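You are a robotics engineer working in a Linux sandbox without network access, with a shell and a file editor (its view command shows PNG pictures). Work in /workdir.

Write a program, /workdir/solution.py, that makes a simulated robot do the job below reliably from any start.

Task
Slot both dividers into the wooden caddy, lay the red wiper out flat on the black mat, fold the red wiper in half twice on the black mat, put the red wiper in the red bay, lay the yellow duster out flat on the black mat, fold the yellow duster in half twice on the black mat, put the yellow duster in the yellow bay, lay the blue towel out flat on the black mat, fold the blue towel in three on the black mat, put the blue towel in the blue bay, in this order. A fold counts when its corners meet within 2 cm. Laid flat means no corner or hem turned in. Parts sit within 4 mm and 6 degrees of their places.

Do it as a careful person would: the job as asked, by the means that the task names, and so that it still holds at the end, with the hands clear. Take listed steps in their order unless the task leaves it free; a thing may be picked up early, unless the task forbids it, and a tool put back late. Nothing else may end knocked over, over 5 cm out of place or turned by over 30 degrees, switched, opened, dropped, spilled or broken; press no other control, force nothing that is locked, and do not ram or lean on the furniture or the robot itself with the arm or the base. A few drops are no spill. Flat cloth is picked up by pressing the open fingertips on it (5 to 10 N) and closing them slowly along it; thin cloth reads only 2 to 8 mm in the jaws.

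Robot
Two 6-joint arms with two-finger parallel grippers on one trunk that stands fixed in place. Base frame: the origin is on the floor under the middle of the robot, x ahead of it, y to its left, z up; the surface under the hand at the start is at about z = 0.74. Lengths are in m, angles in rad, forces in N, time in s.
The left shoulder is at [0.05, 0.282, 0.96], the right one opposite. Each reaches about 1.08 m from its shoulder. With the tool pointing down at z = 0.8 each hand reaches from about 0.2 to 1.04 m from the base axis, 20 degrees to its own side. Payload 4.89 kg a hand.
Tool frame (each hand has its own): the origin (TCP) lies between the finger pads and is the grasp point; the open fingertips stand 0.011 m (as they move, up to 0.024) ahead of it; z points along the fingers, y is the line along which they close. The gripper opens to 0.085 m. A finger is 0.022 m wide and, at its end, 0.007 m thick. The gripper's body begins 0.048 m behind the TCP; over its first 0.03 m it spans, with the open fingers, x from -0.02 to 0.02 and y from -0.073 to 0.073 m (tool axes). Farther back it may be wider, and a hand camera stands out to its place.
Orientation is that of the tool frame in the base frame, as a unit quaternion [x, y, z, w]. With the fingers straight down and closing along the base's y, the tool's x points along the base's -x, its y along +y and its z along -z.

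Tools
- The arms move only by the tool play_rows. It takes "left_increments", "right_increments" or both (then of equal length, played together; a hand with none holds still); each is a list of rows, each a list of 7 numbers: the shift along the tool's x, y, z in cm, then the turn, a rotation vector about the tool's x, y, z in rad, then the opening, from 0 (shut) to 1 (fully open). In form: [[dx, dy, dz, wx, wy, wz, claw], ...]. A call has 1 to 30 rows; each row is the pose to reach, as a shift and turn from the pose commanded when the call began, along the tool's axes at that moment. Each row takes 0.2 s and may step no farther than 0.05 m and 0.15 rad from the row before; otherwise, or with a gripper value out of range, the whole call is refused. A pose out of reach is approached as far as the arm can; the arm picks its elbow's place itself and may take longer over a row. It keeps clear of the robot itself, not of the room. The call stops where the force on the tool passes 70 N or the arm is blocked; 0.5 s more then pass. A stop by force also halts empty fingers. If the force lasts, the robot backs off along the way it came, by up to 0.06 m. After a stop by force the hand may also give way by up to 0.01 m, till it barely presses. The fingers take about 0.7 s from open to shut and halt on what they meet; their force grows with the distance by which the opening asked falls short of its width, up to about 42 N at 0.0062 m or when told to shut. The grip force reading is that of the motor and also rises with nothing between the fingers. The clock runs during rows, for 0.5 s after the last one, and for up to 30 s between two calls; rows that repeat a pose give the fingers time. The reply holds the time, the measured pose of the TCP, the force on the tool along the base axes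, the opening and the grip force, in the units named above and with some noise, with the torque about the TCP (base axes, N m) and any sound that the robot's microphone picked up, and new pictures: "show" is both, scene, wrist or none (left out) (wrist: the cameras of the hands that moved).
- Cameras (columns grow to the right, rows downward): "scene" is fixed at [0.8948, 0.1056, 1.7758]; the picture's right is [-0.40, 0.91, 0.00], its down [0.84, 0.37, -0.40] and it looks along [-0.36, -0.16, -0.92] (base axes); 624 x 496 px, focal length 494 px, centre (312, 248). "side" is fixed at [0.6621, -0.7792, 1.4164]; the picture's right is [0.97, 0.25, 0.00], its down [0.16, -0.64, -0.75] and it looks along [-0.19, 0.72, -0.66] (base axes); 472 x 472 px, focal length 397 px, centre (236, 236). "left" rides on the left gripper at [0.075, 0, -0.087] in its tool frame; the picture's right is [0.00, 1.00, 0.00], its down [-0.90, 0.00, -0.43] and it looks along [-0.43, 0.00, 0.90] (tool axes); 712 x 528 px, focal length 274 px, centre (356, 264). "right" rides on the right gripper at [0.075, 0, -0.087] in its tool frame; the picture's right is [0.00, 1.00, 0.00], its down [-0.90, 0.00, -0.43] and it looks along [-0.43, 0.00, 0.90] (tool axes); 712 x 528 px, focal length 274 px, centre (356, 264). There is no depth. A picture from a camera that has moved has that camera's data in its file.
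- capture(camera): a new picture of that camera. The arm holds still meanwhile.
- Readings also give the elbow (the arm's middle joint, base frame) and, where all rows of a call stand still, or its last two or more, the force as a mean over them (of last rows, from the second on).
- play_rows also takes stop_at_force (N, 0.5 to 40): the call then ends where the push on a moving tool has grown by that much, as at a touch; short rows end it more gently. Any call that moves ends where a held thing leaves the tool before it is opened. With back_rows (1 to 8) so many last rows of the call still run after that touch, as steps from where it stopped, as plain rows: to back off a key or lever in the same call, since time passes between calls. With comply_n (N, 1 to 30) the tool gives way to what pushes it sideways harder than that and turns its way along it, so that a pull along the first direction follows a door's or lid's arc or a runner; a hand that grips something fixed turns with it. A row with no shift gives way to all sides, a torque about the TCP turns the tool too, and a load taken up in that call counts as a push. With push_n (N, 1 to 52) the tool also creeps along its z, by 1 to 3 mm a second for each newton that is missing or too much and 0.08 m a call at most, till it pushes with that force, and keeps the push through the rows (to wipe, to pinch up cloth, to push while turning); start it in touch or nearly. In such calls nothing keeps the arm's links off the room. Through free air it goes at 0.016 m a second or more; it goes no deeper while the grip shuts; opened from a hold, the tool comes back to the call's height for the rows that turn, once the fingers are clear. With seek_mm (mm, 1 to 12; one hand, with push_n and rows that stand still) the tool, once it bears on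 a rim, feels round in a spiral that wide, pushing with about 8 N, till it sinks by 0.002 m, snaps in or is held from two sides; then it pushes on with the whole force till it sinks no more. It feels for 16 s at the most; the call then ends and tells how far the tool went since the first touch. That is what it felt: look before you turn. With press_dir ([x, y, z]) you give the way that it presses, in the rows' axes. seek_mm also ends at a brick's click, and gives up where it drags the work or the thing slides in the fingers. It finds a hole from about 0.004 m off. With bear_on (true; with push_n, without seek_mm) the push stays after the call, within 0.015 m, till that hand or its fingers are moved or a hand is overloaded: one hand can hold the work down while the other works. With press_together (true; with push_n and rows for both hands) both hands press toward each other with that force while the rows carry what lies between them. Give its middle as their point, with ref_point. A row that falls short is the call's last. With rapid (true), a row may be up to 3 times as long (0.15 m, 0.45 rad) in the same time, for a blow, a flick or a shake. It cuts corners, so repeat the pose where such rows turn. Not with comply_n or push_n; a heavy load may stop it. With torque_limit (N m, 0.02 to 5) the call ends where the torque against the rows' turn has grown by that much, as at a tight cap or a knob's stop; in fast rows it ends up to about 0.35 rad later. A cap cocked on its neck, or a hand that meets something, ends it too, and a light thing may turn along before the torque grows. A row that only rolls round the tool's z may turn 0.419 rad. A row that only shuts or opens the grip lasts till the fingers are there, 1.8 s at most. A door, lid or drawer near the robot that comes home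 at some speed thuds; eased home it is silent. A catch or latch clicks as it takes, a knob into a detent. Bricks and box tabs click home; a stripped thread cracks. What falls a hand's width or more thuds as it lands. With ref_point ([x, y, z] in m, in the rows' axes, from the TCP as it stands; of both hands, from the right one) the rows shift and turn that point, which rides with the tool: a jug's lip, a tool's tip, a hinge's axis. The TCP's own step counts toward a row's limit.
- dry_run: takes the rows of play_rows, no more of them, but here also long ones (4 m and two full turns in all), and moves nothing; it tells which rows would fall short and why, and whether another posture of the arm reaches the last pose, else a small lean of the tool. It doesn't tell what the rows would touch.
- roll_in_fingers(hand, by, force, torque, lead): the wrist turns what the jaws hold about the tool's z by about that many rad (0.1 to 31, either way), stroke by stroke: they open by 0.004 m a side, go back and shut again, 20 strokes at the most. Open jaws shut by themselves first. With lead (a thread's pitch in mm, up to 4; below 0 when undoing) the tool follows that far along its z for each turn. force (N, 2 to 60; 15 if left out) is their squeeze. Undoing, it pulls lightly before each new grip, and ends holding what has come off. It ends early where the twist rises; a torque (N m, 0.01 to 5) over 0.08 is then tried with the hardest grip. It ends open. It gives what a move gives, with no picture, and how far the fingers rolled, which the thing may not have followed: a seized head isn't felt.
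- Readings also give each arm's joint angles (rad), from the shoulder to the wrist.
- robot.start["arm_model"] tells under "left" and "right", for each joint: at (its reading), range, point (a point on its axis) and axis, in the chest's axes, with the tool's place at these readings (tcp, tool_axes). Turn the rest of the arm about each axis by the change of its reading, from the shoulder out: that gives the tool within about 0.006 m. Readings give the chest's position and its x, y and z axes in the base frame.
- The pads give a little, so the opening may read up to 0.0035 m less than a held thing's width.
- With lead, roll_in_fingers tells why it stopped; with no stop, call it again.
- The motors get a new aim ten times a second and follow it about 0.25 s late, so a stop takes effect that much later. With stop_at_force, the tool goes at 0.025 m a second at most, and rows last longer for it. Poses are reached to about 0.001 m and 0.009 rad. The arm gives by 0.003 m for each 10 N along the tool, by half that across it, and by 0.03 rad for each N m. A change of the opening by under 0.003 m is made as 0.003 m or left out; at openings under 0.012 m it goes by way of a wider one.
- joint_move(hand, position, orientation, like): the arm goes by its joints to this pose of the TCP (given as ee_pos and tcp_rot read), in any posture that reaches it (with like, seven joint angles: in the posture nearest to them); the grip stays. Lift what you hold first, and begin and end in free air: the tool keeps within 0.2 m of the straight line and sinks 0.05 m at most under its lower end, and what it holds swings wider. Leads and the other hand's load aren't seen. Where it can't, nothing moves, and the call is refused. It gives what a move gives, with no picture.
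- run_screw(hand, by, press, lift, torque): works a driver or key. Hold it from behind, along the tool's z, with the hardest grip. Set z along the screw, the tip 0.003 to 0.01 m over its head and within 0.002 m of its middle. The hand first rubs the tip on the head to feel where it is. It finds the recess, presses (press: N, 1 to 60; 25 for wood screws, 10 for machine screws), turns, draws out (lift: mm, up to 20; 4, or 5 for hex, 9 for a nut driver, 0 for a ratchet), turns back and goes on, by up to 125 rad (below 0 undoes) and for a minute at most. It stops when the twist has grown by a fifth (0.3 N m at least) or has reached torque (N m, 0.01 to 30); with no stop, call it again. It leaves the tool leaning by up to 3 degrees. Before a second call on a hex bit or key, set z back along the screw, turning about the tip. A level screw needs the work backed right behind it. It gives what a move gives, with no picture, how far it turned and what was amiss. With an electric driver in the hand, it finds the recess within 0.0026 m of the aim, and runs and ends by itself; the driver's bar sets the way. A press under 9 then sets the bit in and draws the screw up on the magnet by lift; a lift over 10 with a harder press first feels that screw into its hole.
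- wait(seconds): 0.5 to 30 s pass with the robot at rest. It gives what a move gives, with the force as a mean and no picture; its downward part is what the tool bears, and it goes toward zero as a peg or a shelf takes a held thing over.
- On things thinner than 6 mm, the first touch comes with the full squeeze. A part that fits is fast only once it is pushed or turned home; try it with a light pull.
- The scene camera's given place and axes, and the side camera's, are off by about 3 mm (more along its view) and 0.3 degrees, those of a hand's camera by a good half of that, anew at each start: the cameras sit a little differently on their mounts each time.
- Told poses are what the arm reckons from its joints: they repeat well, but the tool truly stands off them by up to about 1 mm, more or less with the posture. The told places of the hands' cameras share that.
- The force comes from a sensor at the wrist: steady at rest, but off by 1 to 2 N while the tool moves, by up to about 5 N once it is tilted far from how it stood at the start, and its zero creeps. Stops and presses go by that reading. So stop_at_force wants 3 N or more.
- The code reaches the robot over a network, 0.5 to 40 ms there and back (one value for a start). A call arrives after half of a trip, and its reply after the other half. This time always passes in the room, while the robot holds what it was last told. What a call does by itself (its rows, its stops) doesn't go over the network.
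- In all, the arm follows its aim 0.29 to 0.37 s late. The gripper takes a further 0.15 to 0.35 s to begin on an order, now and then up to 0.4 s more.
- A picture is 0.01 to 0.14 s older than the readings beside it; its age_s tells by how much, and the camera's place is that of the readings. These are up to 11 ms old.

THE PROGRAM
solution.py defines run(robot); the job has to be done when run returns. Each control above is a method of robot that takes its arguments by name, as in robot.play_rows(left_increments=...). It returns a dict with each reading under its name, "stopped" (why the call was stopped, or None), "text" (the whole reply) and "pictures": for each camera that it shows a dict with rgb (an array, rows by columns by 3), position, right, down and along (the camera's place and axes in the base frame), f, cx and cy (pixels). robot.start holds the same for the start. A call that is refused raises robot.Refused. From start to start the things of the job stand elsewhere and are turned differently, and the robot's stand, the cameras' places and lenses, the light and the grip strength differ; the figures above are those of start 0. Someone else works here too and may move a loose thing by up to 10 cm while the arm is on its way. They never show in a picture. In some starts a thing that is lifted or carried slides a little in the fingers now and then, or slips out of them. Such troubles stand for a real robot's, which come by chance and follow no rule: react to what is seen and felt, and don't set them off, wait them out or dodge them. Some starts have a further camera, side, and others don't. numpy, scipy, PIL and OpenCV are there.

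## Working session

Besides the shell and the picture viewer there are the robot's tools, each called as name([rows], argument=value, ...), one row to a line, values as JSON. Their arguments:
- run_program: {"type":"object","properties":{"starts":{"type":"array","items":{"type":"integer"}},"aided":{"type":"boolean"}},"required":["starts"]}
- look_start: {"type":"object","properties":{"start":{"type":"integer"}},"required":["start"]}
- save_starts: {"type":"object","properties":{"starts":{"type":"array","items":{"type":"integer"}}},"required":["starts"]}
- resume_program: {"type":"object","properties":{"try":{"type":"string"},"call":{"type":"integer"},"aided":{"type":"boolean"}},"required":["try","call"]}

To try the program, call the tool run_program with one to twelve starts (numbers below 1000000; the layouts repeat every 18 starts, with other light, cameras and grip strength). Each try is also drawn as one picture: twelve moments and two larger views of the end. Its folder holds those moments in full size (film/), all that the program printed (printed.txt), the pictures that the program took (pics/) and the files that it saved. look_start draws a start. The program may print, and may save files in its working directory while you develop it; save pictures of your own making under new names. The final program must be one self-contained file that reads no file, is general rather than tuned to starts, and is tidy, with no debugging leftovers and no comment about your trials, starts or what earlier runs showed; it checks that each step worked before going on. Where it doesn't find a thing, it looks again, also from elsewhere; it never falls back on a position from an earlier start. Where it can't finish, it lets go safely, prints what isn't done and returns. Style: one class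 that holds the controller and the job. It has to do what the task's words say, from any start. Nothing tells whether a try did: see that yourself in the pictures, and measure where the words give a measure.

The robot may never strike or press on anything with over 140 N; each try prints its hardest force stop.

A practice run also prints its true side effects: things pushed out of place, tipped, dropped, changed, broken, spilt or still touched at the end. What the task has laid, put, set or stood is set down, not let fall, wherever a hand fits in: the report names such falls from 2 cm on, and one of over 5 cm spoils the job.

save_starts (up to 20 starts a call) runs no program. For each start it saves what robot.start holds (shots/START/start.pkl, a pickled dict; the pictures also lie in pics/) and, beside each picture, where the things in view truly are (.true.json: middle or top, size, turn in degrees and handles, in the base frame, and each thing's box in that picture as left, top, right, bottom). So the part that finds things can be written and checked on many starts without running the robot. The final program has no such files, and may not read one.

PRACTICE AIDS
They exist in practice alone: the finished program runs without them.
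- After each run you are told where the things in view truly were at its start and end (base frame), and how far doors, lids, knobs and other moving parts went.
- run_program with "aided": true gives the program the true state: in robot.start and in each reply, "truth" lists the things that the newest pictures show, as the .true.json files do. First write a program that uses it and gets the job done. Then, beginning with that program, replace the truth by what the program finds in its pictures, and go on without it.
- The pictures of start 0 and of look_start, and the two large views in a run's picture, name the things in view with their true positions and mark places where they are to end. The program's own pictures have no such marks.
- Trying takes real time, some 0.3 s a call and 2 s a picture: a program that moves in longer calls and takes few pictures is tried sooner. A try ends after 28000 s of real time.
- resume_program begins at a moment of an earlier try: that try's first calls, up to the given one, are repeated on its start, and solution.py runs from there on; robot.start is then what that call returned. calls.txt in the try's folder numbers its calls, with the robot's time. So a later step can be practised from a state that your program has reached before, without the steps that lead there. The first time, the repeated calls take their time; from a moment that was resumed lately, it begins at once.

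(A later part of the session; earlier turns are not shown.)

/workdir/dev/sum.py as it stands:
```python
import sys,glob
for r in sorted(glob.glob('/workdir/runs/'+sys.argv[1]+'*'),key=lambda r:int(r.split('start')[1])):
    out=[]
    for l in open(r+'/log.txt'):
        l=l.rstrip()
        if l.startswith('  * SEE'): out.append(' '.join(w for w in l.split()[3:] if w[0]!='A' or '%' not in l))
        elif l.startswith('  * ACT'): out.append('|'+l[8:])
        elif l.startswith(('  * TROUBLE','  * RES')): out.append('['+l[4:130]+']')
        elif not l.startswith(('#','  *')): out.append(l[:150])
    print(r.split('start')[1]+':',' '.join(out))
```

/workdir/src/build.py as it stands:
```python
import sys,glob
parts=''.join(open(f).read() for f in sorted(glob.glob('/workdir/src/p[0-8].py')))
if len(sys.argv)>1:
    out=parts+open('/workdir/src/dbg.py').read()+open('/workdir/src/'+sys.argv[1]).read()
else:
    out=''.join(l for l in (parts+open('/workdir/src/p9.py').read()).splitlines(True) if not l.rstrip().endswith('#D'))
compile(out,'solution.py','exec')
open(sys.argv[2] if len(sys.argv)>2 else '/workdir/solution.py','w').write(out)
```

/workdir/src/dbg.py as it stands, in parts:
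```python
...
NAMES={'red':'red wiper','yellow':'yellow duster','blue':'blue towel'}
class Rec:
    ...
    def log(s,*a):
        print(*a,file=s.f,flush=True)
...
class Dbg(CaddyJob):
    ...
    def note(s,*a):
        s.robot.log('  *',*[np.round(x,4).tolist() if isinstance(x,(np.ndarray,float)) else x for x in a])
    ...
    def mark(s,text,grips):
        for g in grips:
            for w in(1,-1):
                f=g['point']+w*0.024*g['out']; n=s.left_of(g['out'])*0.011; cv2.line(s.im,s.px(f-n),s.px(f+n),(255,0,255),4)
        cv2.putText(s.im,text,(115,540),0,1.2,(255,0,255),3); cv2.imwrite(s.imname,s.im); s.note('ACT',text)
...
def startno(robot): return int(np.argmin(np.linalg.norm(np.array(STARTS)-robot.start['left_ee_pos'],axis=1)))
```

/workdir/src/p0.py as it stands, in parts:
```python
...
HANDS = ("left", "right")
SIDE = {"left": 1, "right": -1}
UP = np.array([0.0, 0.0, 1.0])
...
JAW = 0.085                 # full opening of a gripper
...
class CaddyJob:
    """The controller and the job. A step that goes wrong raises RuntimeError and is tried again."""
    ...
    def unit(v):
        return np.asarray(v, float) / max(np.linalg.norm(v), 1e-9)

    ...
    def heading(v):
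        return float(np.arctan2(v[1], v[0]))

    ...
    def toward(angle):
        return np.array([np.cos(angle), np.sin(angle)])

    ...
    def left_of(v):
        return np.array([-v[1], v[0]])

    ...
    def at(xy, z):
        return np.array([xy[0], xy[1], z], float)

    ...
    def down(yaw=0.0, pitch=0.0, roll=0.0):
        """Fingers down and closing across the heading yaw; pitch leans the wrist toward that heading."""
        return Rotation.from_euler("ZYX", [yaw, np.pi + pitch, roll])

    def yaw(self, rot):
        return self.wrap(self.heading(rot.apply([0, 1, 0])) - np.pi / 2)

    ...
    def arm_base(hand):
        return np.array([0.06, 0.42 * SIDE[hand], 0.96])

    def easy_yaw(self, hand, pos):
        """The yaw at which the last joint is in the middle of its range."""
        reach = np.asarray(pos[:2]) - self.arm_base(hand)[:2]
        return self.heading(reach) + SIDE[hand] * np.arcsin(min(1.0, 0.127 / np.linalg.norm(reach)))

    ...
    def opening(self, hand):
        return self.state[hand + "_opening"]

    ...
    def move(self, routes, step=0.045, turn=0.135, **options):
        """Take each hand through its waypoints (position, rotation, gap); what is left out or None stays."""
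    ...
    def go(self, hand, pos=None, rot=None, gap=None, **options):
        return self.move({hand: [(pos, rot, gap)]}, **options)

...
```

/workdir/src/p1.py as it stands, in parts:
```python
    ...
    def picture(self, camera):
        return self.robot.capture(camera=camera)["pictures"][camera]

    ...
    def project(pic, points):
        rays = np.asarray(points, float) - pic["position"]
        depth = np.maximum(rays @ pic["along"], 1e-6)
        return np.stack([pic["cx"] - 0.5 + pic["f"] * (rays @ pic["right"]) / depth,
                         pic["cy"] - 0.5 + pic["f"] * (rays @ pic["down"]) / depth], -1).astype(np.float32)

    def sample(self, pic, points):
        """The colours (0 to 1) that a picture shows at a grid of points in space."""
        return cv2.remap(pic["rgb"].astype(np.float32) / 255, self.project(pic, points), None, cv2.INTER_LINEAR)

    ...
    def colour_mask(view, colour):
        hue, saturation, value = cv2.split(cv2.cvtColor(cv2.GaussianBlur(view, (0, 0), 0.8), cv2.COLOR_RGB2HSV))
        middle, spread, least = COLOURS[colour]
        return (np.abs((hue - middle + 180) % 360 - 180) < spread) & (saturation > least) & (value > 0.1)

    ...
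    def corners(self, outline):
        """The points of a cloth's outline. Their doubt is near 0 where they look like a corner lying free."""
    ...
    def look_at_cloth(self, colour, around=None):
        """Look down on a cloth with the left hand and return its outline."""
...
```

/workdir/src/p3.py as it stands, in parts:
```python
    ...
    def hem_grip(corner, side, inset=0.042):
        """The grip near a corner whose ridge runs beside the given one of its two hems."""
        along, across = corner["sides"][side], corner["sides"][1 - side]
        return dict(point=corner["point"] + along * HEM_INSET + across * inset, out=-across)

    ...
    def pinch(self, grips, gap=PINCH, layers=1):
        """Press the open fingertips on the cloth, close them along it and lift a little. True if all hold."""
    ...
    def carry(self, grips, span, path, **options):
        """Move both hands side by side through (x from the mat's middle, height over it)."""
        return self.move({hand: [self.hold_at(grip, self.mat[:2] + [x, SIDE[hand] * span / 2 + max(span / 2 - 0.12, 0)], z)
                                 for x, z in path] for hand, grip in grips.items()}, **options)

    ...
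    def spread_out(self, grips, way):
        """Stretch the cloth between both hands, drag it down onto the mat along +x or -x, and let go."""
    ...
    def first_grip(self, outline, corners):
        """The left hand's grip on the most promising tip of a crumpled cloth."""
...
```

View /workdir/dev/m.png

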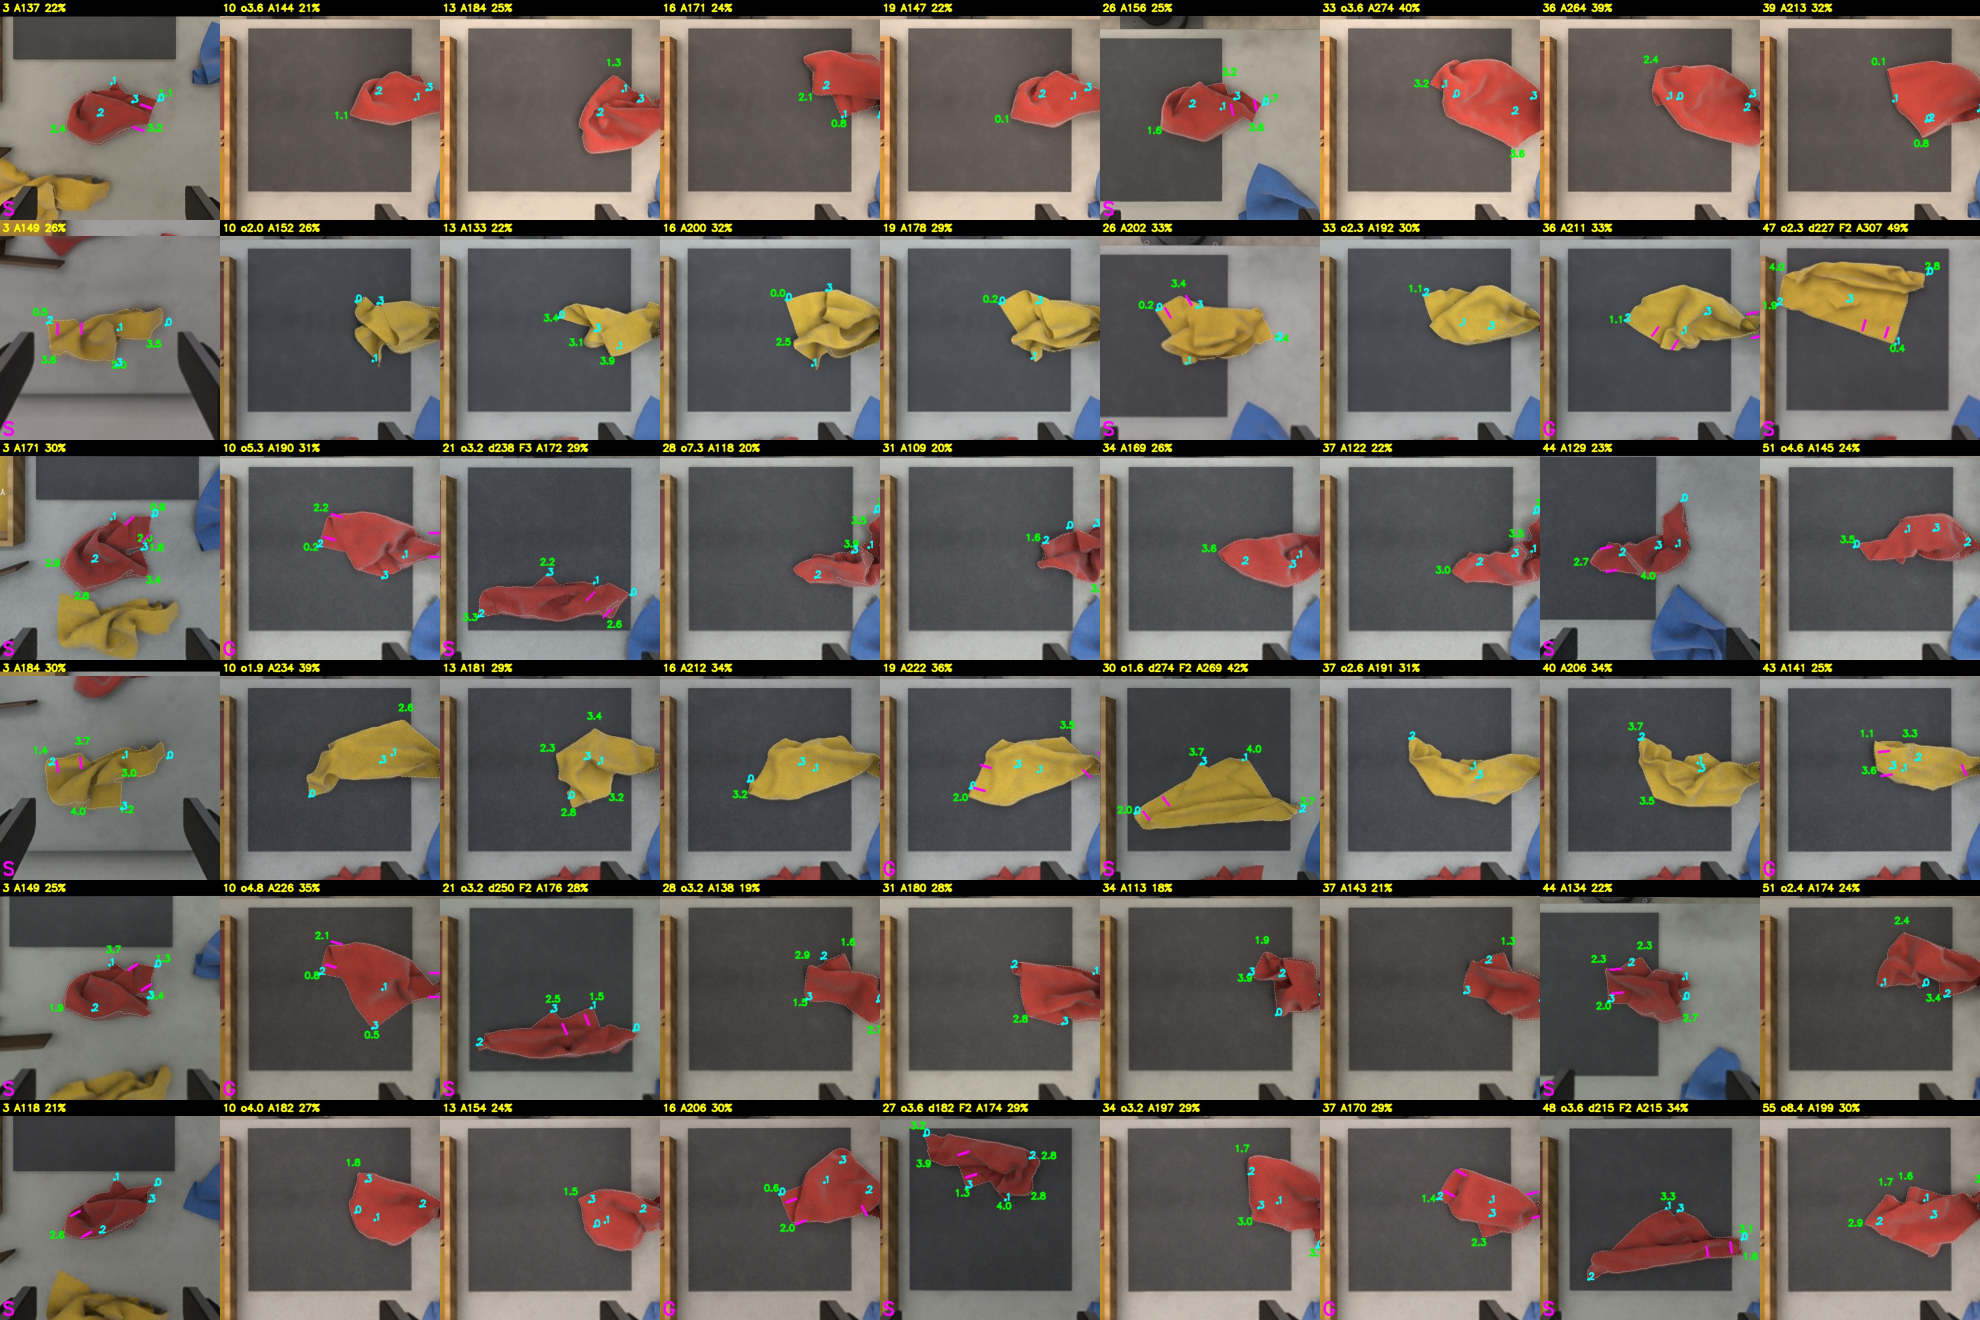

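```bash
cd /workdir
cat > src/x21.py <<'EOF'
OTHER={'left':'right','right':'left'}
class Air(Dbg):
    def hang_point(s):
        return s.at(np.clip([0.5,0.0],s.mat[:2]-0.12,s.mat[:2]+0.12),1.24)
    def level(s,hand):
        return s.down(s.heading(s.hang_point()-s.arm_base(hand))-SIDE[hand]*0.1,-1.2)
    def watch(s,hand,z=1.0,back=0.17,side=0.0):
        rot=s.level(hand); u=s.toward(s.yaw(rot))
        return (s.at(s.hang_point()[:2]-u*back+s.left_of(u)*side,z),rot,JAW)
    def silhouette(s,pic,colour,top):
        mask=s.colour_mask(pic['rgb'].astype(np.float32)/255,colour)
        lab,n=ndimage.label(mask); uv=s.project(pic,top-UP*np.arange(0.04,0.2,0.005)[:,None]).astype(int)
        hits=np.concatenate([lab[np.clip(uv[:,1],0,527),np.clip(uv[:,0]+d,0,711)] for d in(-15,0,15)]); hits=hits[hits>0]
        return lab==np.bincount(hits).argmax()
    def ray(s,pic,uv):
        return np.array(pic['position']),s.unit(np.array(pic['along'])+(uv[0]+.5-pic['cx'])/pic['f']*np.array(pic['right'])+(uv[1]+.5-pic['cy'])/pic['f']*np.array(pic['down']))
    def meet(s,rays):
        A=[np.eye(3)-np.outer(d,d) for _,d in rays]
        return np.linalg.solve(sum(A),sum(a@p for a,(p,_) in zip(A,rays)))
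    def side_view(s,hand,colour,tag=''):
        pic=s.picture(hand); top=s.pos[OTHER[hand]]; u=s.unit((top-pic['position'])[:2]); r=s.at(-s.left_of(u),0)
        a=np.arange(-0.11,0.1101,0.001); b=np.arange(-0.03,0.4,0.001)
        im=np.ascontiguousarray(s.sample(pic,top+a[None,:,None]*r-b[:,None,None]*UP)[...,::-1]*255).astype(np.uint8)
        for i,p in enumerate(s.robot.T[NAMES[colour]]['own_corners']):
            d=np.array(p)-pic['position']; q=pic['position']+d*((top-pic['position'])[:2]@u)/(d[:2]@u)-top; P=(int(110+q@r*1000),int(30-q[2]*1000))
            c=(255,255,0) if (np.array(p)-top)[:2]@u<0 else (255,0,255); cv2.circle(im,P,2,c,-1); cv2.putText(im,str(i),P,0,0.5,c,1,cv2.LINE_AA)
        cv2.putText(im,f'{s.robot.n}{s.tag}{tag}',(2,14),0,0.5,(0,255,0),1,cv2.LINE_AA); s.tag=''
        cv2.imwrite(f'h{s.robot.n:03d}.jpg',im); s.note('HANG',hand,top,s.yaw(s.rot[OTHER[hand]]),s.robot.T[NAMES[colour]]['own_corners']); return pic
    def scan(s,holder,colour,n=8):
        o=OTHER[holder]; top=s.hang_point(); mid=s.easy_yaw(holder,top); w=SIDE[holder]
        s.move({holder:[(top,s.down(mid+w*2.7))],o:[s.watch(o)]},turn=0.3,rapid=True)
        for i in range(n):
            s.move({holder:[(top,s.down(mid+w*(2.7-i*5.4/7)))]*3},turn=0.3)
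            s.side_view(o,colour)
    def take_lowest(s,holder,colour):
        o=OTHER[holder]; top=s.hang_point(); rays=[]
        for side in(-0.06,0.06):
            s.move({holder:[(top,s.down(-SIDE[holder]*np.pi/2))]*4,o:[s.watch(o,0.98,0.15,side)]})
            pic=s.side_view(o,colour); v,u=np.nonzero(s.silhouette(pic,colour,top)); low=v>=v.max()-2
            rays.append(s.ray(pic,(u[low].mean(),v.max())))
        p=s.meet(rays); T=np.array(s.robot.T[NAMES[colour]]['own_corners']); s.note('RES low',np.round((p-T[T[:,2].argmin()])*1000),round(top[2]-p[2],3))
        s.take(o,p+UP*0.013+s.rot[o].apply(UP)*-0.005,0.07)
    def take(s,o,p,gap):
        z=s.rot[o].apply(UP); u=s.at(s.unit(z[:2]),0)
        s.move({o:[(p-u*0.07,None,gap),p,p,(None,None,0.0)]}); s.tag+=f' o{s.opening(o)*1000:.1f}'
        h=OTHER[o]; span=np.linalg.norm(s.pos[h]-s.pos[o])-0.03; top=s.hang_point()
        R={k:[] for k in HANDS}
        for f in(0.33,0.66,1):
            a=f*np.pi/2; mid=s.at(top,(s.pos[h][2]+s.pos[o][2])/2*(1-f)+f*1.06); e=np.array([0,SIDE[h]*np.sin(a),np.cos(a)])*max(span,0.17)/2
            R[h].append((mid+e,s.down(-SIDE[h]*np.pi/2))); R[o].append((mid-e,s.down(s.yaw(s.level(o))*(1-f)-f*SIDE[o]*np.pi/2,-1.2*(1-f))))
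        s.move(R)
        return {k:dict(point=s.pos[k][:2],yaw=-SIDE[k]*np.pi/2,pitch=0.0,out=np.array([-1.0,0])) for k in HANDS}
EOF
cat src/x21.py > src/e21.py; cat >> src/e21.py <<'EOF'
def run(robot):
    k=startno(robot); r=Rec(robot); s=Air(r); s.mat=np.array(r.T['black mat']['top']); s.missed=[]
    colour=['red','yellow','blue'][k%3]
    try:
        c=s.look_at_cloth(colour,np.array(r.T[NAMES[colour]]['centre'])[:2])
        s.hem_grip=lambda c,side:CaddyJob.hem_grip(c,side,0.026)
        g=s.first_grip(c,s.corners(c)); s.mark('S',[g]); s.pinch({'left':g},0.038)
        s.go("left", s.pos["left"] + s.at(s.unit(s.mat[:2] - g["point"]) * 0.1, 0.28))
        s.go('left',s.hang_point(),s.down(-np.pi/2))
        s.take_lowest('left',colour)
        s.move({'left':[(None,None,0.05),s.pos['left']+[0,0.1,0.03]]})
        s.scan('right',colour)
        grips=s.take_lowest('right',colour) or {k:dict(point=s.pos[k][:2],yaw=-SIDE[k]*np.pi/2,pitch=0.0,out=np.array([-1.0,0])) for k in HANDS}
        s.lift_pair=lambda g,x,h:(s.carry(g,0.25,[(x,h)]),(g,0.25))[1]
        s.spread_out(grips,-1); s.look_at_cloth(colour)
    except Exception: r.log(traceback.format_exc())
EOF
python3 src/build.py e21.py; cat > dev/hang.py <<'EOF'
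import sys,glob,cv2,numpy as np
a=sys.argv[1].split(':'); runs=sorted(glob.glob('/workdir/runs/'+a[0]+'*'),key=lambda r:int(r.split('start')[1])); runs=[r for r in runs if len(a)<2 or r.split('start')[1] in a[1].split(',')]
H=int(sys.argv[2]); lo,hi=(int(sys.argv[3]),int(sys.argv[4])) if len(sys.argv)>4 else (0,9999); rows=[]
for r in runs:
    row=[]
    for f in sorted(glob.glob(r+'/[hv]*.jpg'),key=lambda f:int(f.split('/')[-1][1:-4])):
        if not lo<=int(f.split('/')[-1][1:-4])<=hi: continue
        im=cv2.imread(f)
        if f.split('/')[-1][0]=='v': c=im[110:-110,110:-110].copy(); c[:32]=im[18:50,:c.shape[1]]; im=c
        im=cv2.resize(im,(int(im.shape[1]*H/im.shape[0]),H),interpolation=cv2.INTER_AREA)
        if sum(x.shape[1] for x in row)+im.shape[1]>1990: rows.append(np.hstack(row)); row=[]
        row.append(im)
    if row: rows.append(np.hstack(row))
W=max(r.shape[1] for r in rows)
cv2.imwrite('/workdir/dev/m.png',np.vstack([cv2.copyMakeBorder(r,0,2,0,W-r.shape[1],0) for r in rows]))
EOF
```

```text
(no output)
```

run_program(starts=[0,1,2,3,4,6], aided=true)

```text
start 0: the program ran to its end; ended at 36 s after 14 calls; force stops 0; side effects: wp wiper is still touched; picture: runs/021_start0/film.png
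truly, at the start (base frame, m): long divider middle [0.747, -0.226, 0.772], turned -93.0 degrees; short divider middle [0.707, -0.224, 0.772], turned -93.0 degrees; red wiper middle [0.679, 0.157, 0.757], its own corners [[0.66, 0.254, 0.741], [0.626, 0.16, 0.741], [0.69, 0.133, 0.756], [0.663, 0.202, 0.76]], 22% lying open; black mat top [0.412, 0.125, 0.744], turned -90.0 degrees; red bay top [0.372, -0.155, 0.746], turned -90.0 degrees; yellow duster middle [0.84, 0.041, 0.757], its own corners [[0.856, 0.148, 0.744], [0.843, 0.069, 0.741], [0.777, -0.064, 0.741], [0.908, 0.047, 0.741]], 27% lying open; yellow bay top [0.562, -0.155, 0.746], turned -90.0 degrees; blue towel middle [0.606, 0.414, 0.757], its own corners [[0.647, 0.501, 0.741], [0.653, 0.398, 0.741], [0.601, 0.326, 0.741], [0.5, 0.364, 0.741]], 27% lying open; blue bay top [0.467, -0.31, 0.746], turned -90.0 degrees; wooden caddy middle [0.467, -0.225, 0.762], turned -90.0 degrees; divider rest middle [0.727, -0.225, 0.752], turned -93.0 degrees; red scrap tray middle [0.627, 0.565, 0.756], turned -90.0 degrees
truly, at the end (base frame, m): long divider middle [0.747, -0.226, 0.772], turned -93.0 degrees; short divider middle [0.707, -0.224, 0.772], turned -93.0 degrees; red wiper middle [0.504, -0.076, 1.0], its own corners [[0.483, -0.042, 0.939], [0.47, -0.132, 0.864], [0.541, -0.085, 0.952], [0.532, -0.016, 1.054]], 17% lying open; black mat top [0.412, 0.125, 0.744], turned -90.0 degrees; red bay top [0.372, -0.155, 0.746], turned -90.0 degrees; yellow duster middle [0.84, 0.041, 0.757], its own corners [[0.856, 0.148, 0.744], [0.843, 0.069, 0.741], [0.777, -0.064, 0.741], [0.908, 0.047, 0.741]], 27% lying open; yellow bay top [0.562, -0.155, 0.746], turned -90.0 degrees; blue towel middle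 [0.606, 0.414, 0.757], its own corners [[0.647, 0.501, 0.741], [0.653, 0.398, 0.741], [0.601, 0.326, 0.741], [0.5, 0.364, 0.741]], 27% lying open; blue bay top [0.467, -0.31, 0.746], turned -90.0 degrees; wooden caddy middle [0.467, -0.225, 0.762], turned -90.0 degrees; divider rest middle [0.727, -0.225, 0.752], turned -93.0 degrees

start 1: the program ran to its end; ended at 53 s after 32 calls; force stops 0; side effects: none; picture: runs/021_start1/film.png
truly, at the start (base frame, m): long divider middle [0.806, -0.235, 0.772], turned -95.0 degrees; short divider middle [0.766, -0.232, 0.772], turned -95.0 degrees; red wiper middle [0.73, -0.007, 0.757], its own corners [[0.682, 0.086, 0.741], [0.691, -0.011, 0.741], [0.792, -0.046, 0.741], [0.757, 0.059, 0.741]], 25% lying open; black mat top [0.462, 0.025, 0.744], turned -90.0 degrees; red bay top [0.422, -0.255, 0.746], turned -90.0 degrees; yellow duster middle [0.959, 0.036, 0.754], its own corners [[0.949, 0.148, 0.745], [0.959, 0.052, 0.741], [0.945, -0.09, 0.741], [1.03, 0.049, 0.741]], 26% lying open; yellow bay top [0.612, -0.255, 0.746], turned -90.0 degrees; blue towel middle [0.72, 0.284, 0.754], its own corners [[0.732, 0.382, 0.741], [0.773, 0.289, 0.741], [0.73, 0.195, 0.741], [0.595, 0.231, 0.741]], 33% lying open; blue bay top [0.517, -0.41, 0.746], turned -90.0 degrees; wooden caddy middle [0.517, -0.325, 0.762], turned -90.0 degrees; divider rest middle [0.786, -0.234, 0.752], turned -95.0 degrees
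truly, at the end (base frame, m): long divider middle [0.806, -0.235, 0.772], turned -95.0 degrees; short divider middle [0.766, -0.232, 0.772], turned -95.0 degrees; red wiper middle [0.73, -0.007, 0.756], its own corners [[0.682, 0.086, 0.741], [0.691, -0.011, 0.741], [0.792, -0.046, 0.741], [0.757, 0.059, 0.741]], 25% lying open; black mat top [0.462, 0.025, 0.744], turned -90.0 degrees; red bay top [0.422, -0.255, 0.746], turned -90.0 degrees; yellow duster middle [0.494, 0.086, 0.764], its own corners [[0.525, 0.105, 0.745], [0.555, 0.139, 0.745], [0.481, 0.189, 0.745], [0.472, 0.082, 0.747]], 24% lying open; yellow bay top [0.612, -0.255, 0.746], turned -90.0 degrees; blue towel middle [0.72, 0.284, 0.754], its own corners [[0.732, 0.382, 0.741], [0.773, 0.289, 0.741], [0.73, 0.195, 0.741], [0.595, 0.231, 0.741]], 33% lying open; blue bay top [0.517, -0.41, 0.746], turned -90.0 degrees

start 2: the program ran to its end; ended at 52 s after 32 calls; force stops 0; side effects: none; picture: runs/021_start2/film.png
truly, at the start (base frame, m): long divider middle [0.865, -0.258, 0.772], turned -88.0 degrees; short divider middle [0.825, -0.259, 0.772], turned -88.0 degrees; red wiper middle [0.769, 0.092, 0.758], its own corners [[0.74, 0.187, 0.756], [0.711, 0.093, 0.741], [0.817, 0.056, 0.741], [0.773, 0.172, 0.741]], 27% lying open; black mat top [0.512, 0.075, 0.744], turned -90.0 degrees; red bay top [0.472, -0.205, 0.746], turned -90.0 degrees; yellow duster middle [0.967, 0.114, 0.754], its own corners [[0.963, 0.228, 0.741], [0.952, 0.137, 0.74], [0.959, -0.035, 0.741], [0.984, 0.149, 0.75]], 25% lying open; yellow bay top [0.662, -0.205, 0.746], turned -90.0 degrees; blue towel middle [0.684, 0.349, 0.756], its own corners [[0.716, 0.425, 0.741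], [0.714, 0.32, 0.741], [0.681, 0.248, 0.741], [0.562, 0.387, 0.742]], 35% lying open; blue bay top [0.567, -0.36, 0.746], turned -90.0 degrees; wooden caddy middle [0.567, -0.275, 0.762], turned -90.0 degrees; red scrap tray middle [0.727, 0.515, 0.756], turned -90.0 degrees; divider rest middle [0.845, -0.259, 0.752], turned -88.0 degrees; blue impeller middle [0.677, 0.64, 0.758], turned -78.0 degrees
truly, at the end (base frame, m): long divider middle [0.865, -0.258, 0.772], turned -88.0 degrees; short divider middle [0.825, -0.259, 0.772], turned -88.0 degrees; red wiper middle [0.769, 0.092, 0.758], its own corners [[0.74, 0.187, 0.756], [0.711, 0.093, 0.741], [0.817, 0.056, 0.741], [0.773, 0.172, 0.741]], 27% lying open; black mat top [0.512, 0.075, 0.744], turned -90.0 degrees; red bay top [0.472, -0.205, 0.746], turned -90.0 degrees; yellow duster middle [0.967, 0.114, 0.754], its own corners [[0.963, 0.228, 0.741], [0.952, 0.137, 0.74], [0.959, -0.035, 0.741], [0.984, 0.149, 0.75]], 25% lying open; yellow bay top [0.662, -0.205, 0.746], turned -90.0 degrees; blue towel middle [0.504, 0.082, 0.763], its own corners [[0.554, 0.093, 0.745], [0.472, 0.052, 0.745], [0.55, 0.116, 0.745], [0.526, 0.112, 0.753]], 24% lying open; blue bay top [0.567, -0.36, 0.746], turned -90.0 degrees

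start 3: the program ran to its end; ended at 48 s after 32 calls; force stops 0; side effects: wp wiper is still touched; picture: runs/021_start3/film.png
truly, at the start (base frame, m): long divider middle [0.759, -0.328, 0.772], turned -72.0 degrees; short divider middle [0.721, -0.34, 0.772], turned -72.0 degrees; red wiper middle [0.678, 0.01, 0.754], its own corners [[0.61, 0.095, 0.741], [0.616, 0.013, 0.741], [0.701, -0.025, 0.741], [0.677, 0.074, 0.745]], 30% lying open; black mat top [0.412, 0.025, 0.744], turned -90.0 degrees; red bay top [0.372, -0.255, 0.746], turned -90.0 degrees; yellow duster middle [0.821, 0.035, 0.753], its own corners [[0.815, 0.149, 0.743], [0.803, 0.058, 0.74], [0.768, -0.093, 0.741], [0.904, 0.06, 0.741]], 32% lying open; yellow bay top [0.562, -0.255, 0.746], turned -90.0 degrees; blue towel middle [0.629, 0.283, 0.758], its own corners [[0.653, 0.384, 0.741], [0.683, 0.272, 0.741], [0.654, 0.191, 0.741], [0.504, 0.235, 0.741]], 33% lying open; blue bay top [0.467, -0.41, 0.746], turned -90.0 degrees; wooden caddy middle [0.467, -0.325, 0.762], turned -90.0 degrees; divider rest middle [0.74, -0.334, 0.752], turned -72.0 degrees; red scrap tray middle [0.627, 0.465, 0.756], turned -90.0 degrees
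truly, at the end (base frame, m): long divider middle [0.759, -0.328, 0.772], turned -72.0 degrees; short divider middle [0.721, -0.34, 0.772], turned -72.0 degrees; red wiper middle [0.493, 0.002, 1.16], its own corners [[0.473, -0.018, 1.077], [0.484, -0.034, 1.077], [0.552, 0.019, 1.09], [0.527, 0.022, 1.092]], 15% lying open; black mat top [0.412, 0.025, 0.744], turned -90.0 degrees; red bay top [0.372, -0.255, 0.746], turned -90.0 degrees; yellow duster middle [0.821, 0.035, 0.753], its own corners [[0.815, 0.149, 0.743], [0.803, 0.058, 0.74], [0.768, -0.093, 0.741], [0.904, 0.06, 0.741]], 32% lying open; yellow bay top [0.562, -0.255, 0.746], turned -90.0 degrees; blue towel middle [0.629, 0.283, 0.758], its own corners [[0.653, 0.384, 0.741], [0.683, 0.272, 0.741], [0.654, 0.191, 0.741], [0.504, 0.235, 0.741]], 33% lying open; blue bay top [0.467, -0.41, 0.746], turned -90.0 degrees

start 4: the program ran to its end; ended at 53 s after 32 calls; force stops 0; side effects: none; picture: runs/021_start4/film.png
truly, at the start (base frame, m): long divider middle [0.807, -0.296, 0.772], turned -84.0 degrees; short divider middle [0.767, -0.3, 0.772], turned -84.0 degrees; red wiper middle [0.713, 0.046, 0.756], its own corners [[0.658, 0.137, 0.741], [0.666, 0.048, 0.741], [0.756, 0.022, 0.741], [0.737, 0.111, 0.743]], 22% lying open; black mat top [0.462, 0.025, 0.744], turned -90.0 degrees; red bay top [0.422, -0.255, 0.746], turned -90.0 degrees; yellow duster middle [0.926, 0.032, 0.754], its own corners [[0.902, 0.147, 0.741], [0.901, 0.059, 0.741], [0.915, -0.089, 0.741], [1.004, 0.055, 0.741]], 30% lying open; yellow bay top [0.612, -0.255, 0.746], turned -90.0 degrees; blue towel middle [0.677, 0.297, 0.757], its own corners [[0.746, 0.383, 0.741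], [0.731, 0.27, 0.741], [0.674, 0.212, 0.741], [0.557, 0.255, 0.741]], 30% lying open; blue bay top [0.517, -0.41, 0.746], turned -90.0 degrees; divider rest middle [0.787, -0.298, 0.752], turned -84.0 degrees; wooden caddy middle [0.517, -0.325, 0.762], turned -90.0 degrees; short stitching lock middle [0.672, -0.64, 0.748], turned -96.0 degrees; long stitching lock middle [0.802, -0.64, 0.748], turned -87.0 degrees; long stitching lock middle [0.672, -0.69, 0.748], turned -90.0 degrees; medium stitching lock middle [0.802, -0.69, 0.748], turned -93.0 degrees
truly, at the end (base frame, m): long divider middle [0.807, -0.296, 0.772], turned -84.0 degrees; short divider middle [0.767, -0.3, 0.772], turned -84.0 degrees; red wiper middle [0.713, 0.046, 0.756], its own corners [[0.658, 0.137, 0.741], [0.666, 0.048, 0.741], [0.756, 0.022, 0.741], [0.737, 0.111, 0.743]], 22% lying open; black mat top [0.462, 0.025, 0.744], turned -90.0 degrees; red bay top [0.422, -0.255, 0.746], turned -90.0 degrees; yellow duster middle [0.504, 0.096, 0.766], its own corners [[0.591, 0.089, 0.755], [0.471, 0.129, 0.745], [0.495, 0.092, 0.747], [0.535, 0.07, 0.756]], 21% lying open; yellow bay top [0.612, -0.255, 0.746], turned -90.0 degrees; blue towel middle [0.677, 0.297, 0.757], its own corners [[0.746, 0.383, 0.741], [0.731, 0.27, 0.741], [0.674, 0.212, 0.741], [0.557, 0.255, 0.741]], 30% lying open; blue bay top [0.517, -0.41, 0.746], turned -90.0 degrees

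start 6: the program ran to its end; ended at 20 s after 12 calls; force stops 0; side effects: wp wiper is still touched; picture: runs/021_start6/film.png
truly, at the start (base frame, m): long divider middle [0.863, -0.186, 0.772], turned -86.0 degrees; short divider middle [0.823, -0.188, 0.772], turned -86.0 degrees; red wiper middle [0.763, 0.116, 0.756], its own corners [[0.716, 0.207, 0.741], [0.713, 0.115, 0.741], [0.804, 0.081, 0.741], [0.779, 0.192, 0.741]], 25% lying open; black mat top [0.512, 0.075, 0.744], turned -90.0 degrees; red bay top [0.472, -0.205, 0.746], turned -90.0 degrees; yellow duster middle [0.978, 0.13, 0.754], its own corners [[0.94, 0.242, 0.741], [0.98, 0.147, 0.74], [0.982, 0.005, 0.741], [1.061, 0.168, 0.741]], 35% lying open; yellow bay top [0.662, -0.205, 0.746], turned -90.0 degrees; blue towel middle [0.725, 0.375, 0.756], its own corners [[0.764, 0.456, 0.741], [0.782, 0.364, 0.742], [0.708, 0.29, 0.741], [0.629, 0.365, 0.741]], 28% lying open; blue bay top [0.567, -0.36, 0.746], turned -90.0 degrees; wooden caddy middle [0.567, -0.275, 0.762], turned -90.0 degrees; red scrap tray middle [0.727, 0.515, 0.756], turned -90.0 degrees; divider rest middle [0.843, -0.187, 0.752], turned -86.0 degrees; short stitching lock middle [0.722, -0.59, 0.748], turned -96.0 degrees; long stitching lock middle [0.722, -0.64, 0.748], turned -90.0 degrees; long stitching lock middle [0.852, -0.59, 0.748], turned -87.0 degrees; blue impeller middle [0.677, 0.64, 0.758], turned -78.0 degrees
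truly, at the end (base frame, m): long divider middle [0.863, -0.186, 0.772], turned -86.0 degrees; short divider middle [0.823, -0.188, 0.772], turned -86.0 degrees; red wiper middle [0.5, -0.028, 1.127], its own corners [[0.503, 0.041, 1.229], [0.518, 0.015, 1.107], [0.489, -0.014, 0.955], [0.53, 0.026, 1.098]], 10% lying open; black mat top [0.512, 0.075, 0.744], turned -90.0 degrees; red bay top [0.472, -0.205, 0.746], turned -90.0 degrees; yellow duster middle [0.978, 0.13, 0.754], its own corners [[0.94, 0.242, 0.741], [0.98, 0.147, 0.74], [0.982, 0.005, 0.741], [1.061, 0.168, 0.741]], 35% lying open; yellow bay top [0.662, -0.205, 0.746], turned -90.0 degrees; blue towel middle [0.725, 0.375, 0.756], its own corners [[0.764, 0.456, 0.741], [0.782, 0.364, 0.742], [0.708, 0.29, 0.741], [0.629, 0.365, 0.741]], 28% lying open; blue bay top [0.567, -0.36, 0.746], turned -90.0 degrees; wooden caddy middle [0.567, -0.275, 0.762], turned -90.0 degrees
```

```bash
cd /workdir; python3 dev/sum.py 021; grep -h -E "STOP|TXT" runs/021*/log.txt | cut -c1-300 | head -5; python3 dev/hang.py 021 240
```

```text
0: 22% |S [RES low [-23.0, 48.0, 123.0] 0.06] Traceback (most recent call last):   File "solution.py", line 696, in run     s.move({'left':[(None,None,0.05),s.pos['left']+[0,0.1,0.03]]})     ~~~~~~^^^^^^^^^^^^^^^^^^^^^^^^^^^^^^^^^^^^^^^^^^^^^^^^^^^^^^^^   File "solution.py", line 181, in move     return self.play(paths, **options)            ~~~~~~~~~^^^^^^^^^^^^^^^^^^   File "solution.py", line 158, in play     raise RuntimeError(stopped or "a pose is out of reach") RuntimeError: a pose is out of reach 
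1: 26% |S [RES low [-74.0, -76.0, 213.0] 0.138] Traceback (most recent call last):   File "solution.py", line 698, in run     grips=s.take_lowest('right',colour) or {k:dict(point=s.pos[k][:2],yaw=-SIDE[k]*np.pi/2,pitch=0.0,out=np.array([-1.0,0])) for k in HANDS}           ~~~~~~~~~~~~~^^^^^^^^^^^^^^^^   File "solution.py", line 671, in take_lowest     s.move({holder:[(top,s.down(-SIDE[holder]*np.pi/2))]*4,o:[s.watch(o,0.98,0.15,side)]})     ~~~~~~^^^^^^^^^^^^^^^^^^^^^^^^^^^^^^^^^^^^^^^^^^^^^^^^^^^^^^^^^^^^^^^^^^^^^^^^^^^^^^^^   File "solution.py", line 181, in move     return self.play(paths, **options)            ~~~~~~~~~^^^^^^^^^^^^^^^^^^   File "solution.py", line 158, in play     raise RuntimeError(stopped or "a pose is out of reach") RuntimeError: a pose is out of reach 
2: 35% |S [RES low [-9.0, -32.0, 157.0] 0.151] Traceback (most recent call last):   File "solution.py", line 698, in run     grips=s.take_lowest('right',colour) or {k:dict(point=s.pos[k][:2],yaw=-SIDE[k]*np.pi/2,pitch=0.0,out=np.array([-1.0,0])) for k in HANDS}           ~~~~~~~~~~~~~^^^^^^^^^^^^^^^^   File "solution.py", line 671, in take_lowest     s.move({holder:[(top,s.down(-SIDE[holder]*np.pi/2))]*4,o:[s.watch(o,0.98,0.15,side)]})     ~~~~~~^^^^^^^^^^^^^^^^^^^^^^^^^^^^^^^^^^^^^^^^^^^^^^^^^^^^^^^^^^^^^^^^^^^^^^^^^^^^^^^^   File "solution.py", line 181, in move     return self.play(paths, **options)            ~~~~~~~~~^^^^^^^^^^^^^^^^^^   File "solution.py", line 158, in play     raise RuntimeError(stopped or "a pose is out of reach") RuntimeError: a pose is out of reach 
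3: 30% |S [RES low [-46.0, -12.0, 145.0] 0.115] Traceback (most recent call last):   File "solution.py", line 698, in run     grips=s.take_lowest('right',colour) or {k:dict(point=s.pos[k][:2],yaw=-SIDE[k]*np.pi/2,pitch=0.0,out=np.array([-1.0,0])) for k in HANDS}           ~~~~~~~~~~~~~^^^^^^^^^^^^^^^^   File "solution.py", line 671, in take_lowest     s.move({holder:[(top,s.down(-SIDE[holder]*np.pi/2))]*4,o:[s.watch(o,0.98,0.15,side)]})     ~~~~~~^^^^^^^^^^^^^^^^^^^^^^^^^^^^^^^^^^^^^^^^^^^^^^^^^^^^^^^^^^^^^^^^^^^^^^^^^^^^^^^^   File "solution.py", line 181, in move     return self.play(paths, **options)            ~~~~~~~~~^^^^^^^^^^^^^^^^^^   File "solution.py", line 158, in play     raise RuntimeError(stopped or "a pose is out of reach") RuntimeError: a pose is out of reach 
4: 30% |S [RES low [-30.0, -94.0, 154.0] 0.14] Traceback (most recent call last):   File "solution.py", line 698, in run     grips=s.take_lowest('right',colour) or {k:dict(point=s.pos[k][:2],yaw=-SIDE[k]*np.pi/2,pitch=0.0,out=np.array([-1.0,0])) for k in HANDS}           ~~~~~~~~~~~~~^^^^^^^^^^^^^^^^   File "solution.py", line 671, in take_lowest     s.move({holder:[(top,s.down(-SIDE[holder]*np.pi/2))]*4,o:[s.watch(o,0.98,0.15,side)]})     ~~~~~~^^^^^^^^^^^^^^^^^^^^^^^^^^^^^^^^^^^^^^^^^^^^^^^^^^^^^^^^^^^^^^^^^^^^^^^^^^^^^^^^   File "solution.py", line 181, in move     return self.play(paths, **options)            ~~~~~~~~~^^^^^^^^^^^^^^^^^^   File "solution.py", line 158, in play     raise RuntimeError(stopped or "a pose is out of reach") RuntimeError: a pose is out of reach 
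6: 25% |S [RES low [-51.0, -72.0, 128.0] 0.157] Traceback (most recent call last):   File "solution.py", line 695, in run     s.take_lowest('left',colour)     ~~~~~~~~~~~~~^^^^^^^^^^^^^^^   File "solution.py", line 675, in take_lowest     s.take(o,p+UP*0.013+s.rot[o].apply(UP)*-0.005,0.07)     ~~~~~~^^^^^^^^^^^^^^^^^^^^^^^^^^^^^^^^^^^^^^^^^^^^^   File "solution.py", line 678, in take     s.move({o:[(p-u*0.07,None,gap),p,p,(None,None,0.0)]}); s.tag+=f' o{s.opening(o)*1000:.1f}'     ~~~~~~^^^^^^^^^^^^^^^^^^^^^^^^^^^^^^^^^^^^^^^^^^^^^^^   File "solution.py", line 181, in move     return self.play(paths, **options)            ~~~~~~~~~^^^^^^^^^^^^^^^^^^   File "solution.py", line 158, in play     raise RuntimeError(stopped or "a pose is out of reach") RuntimeError: a pose is out of reach 
#14 35.9  | L [0.4984,0.073,1.0644] F[0.0,0.1,0.1] o50.4 TXT left hand out of reach, approached as far as the arm can: row 1 (row 1: the arm can't take that pose from this posture; short by 0.0 m and 0.07 rad)
#15 38.4 {'rapid': True} | L [0.399,0.1339,1.0088] F[3.3,2.5,-1.8] o85.1 | R [0.5001,0.0008,1.2393] F[0.0,-0.1,0.0] o0.0 TXT left hand out of reach, approached as far as the arm can: row 13 (row 13: the arm would meet the robot's body; short by 0.012 m and 0.122 rad)
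#32 52.7  | L [0.399,0.1339,1.0087] F[3.3,2.7,-2.0] o85.1 | R [0.4996,0.0006,1.2401] F[0.5,-0.2,-0.2] o0.0 TXT left hand out of reach, approached as far as the arm can: row 1 (row 1: the arm would meet the robot's body; short by 0.006 m and 0.017 rad)
#15 37.5 {'rapid': True} | L [0.3985,0.1342,1.0077] F[-2.4,-1.3,-0.7] o84.7 | R [0.5005,0.0003,1.2401] F[0.1,-0.1,-0.5] o0.0 TXT left hand out of reach, approached as far as the arm can: row 13 (row 13: the arm would meet the robot's body; short by 0.012 m and 0.122 rad)
#32 51.8  | L [0.3985,0.1342,1.0077] F[-2.4,-1.3,-0.8] o84.7 | R [0.5001,0.0002,1.2401] F[0.2,0.1,-0.3] o0.0 TXT left hand out of reach, approached as far as the arm can: row 1 (row 1: the arm would meet the robot's body; short by 0.006 m and 0.017 rad)
```

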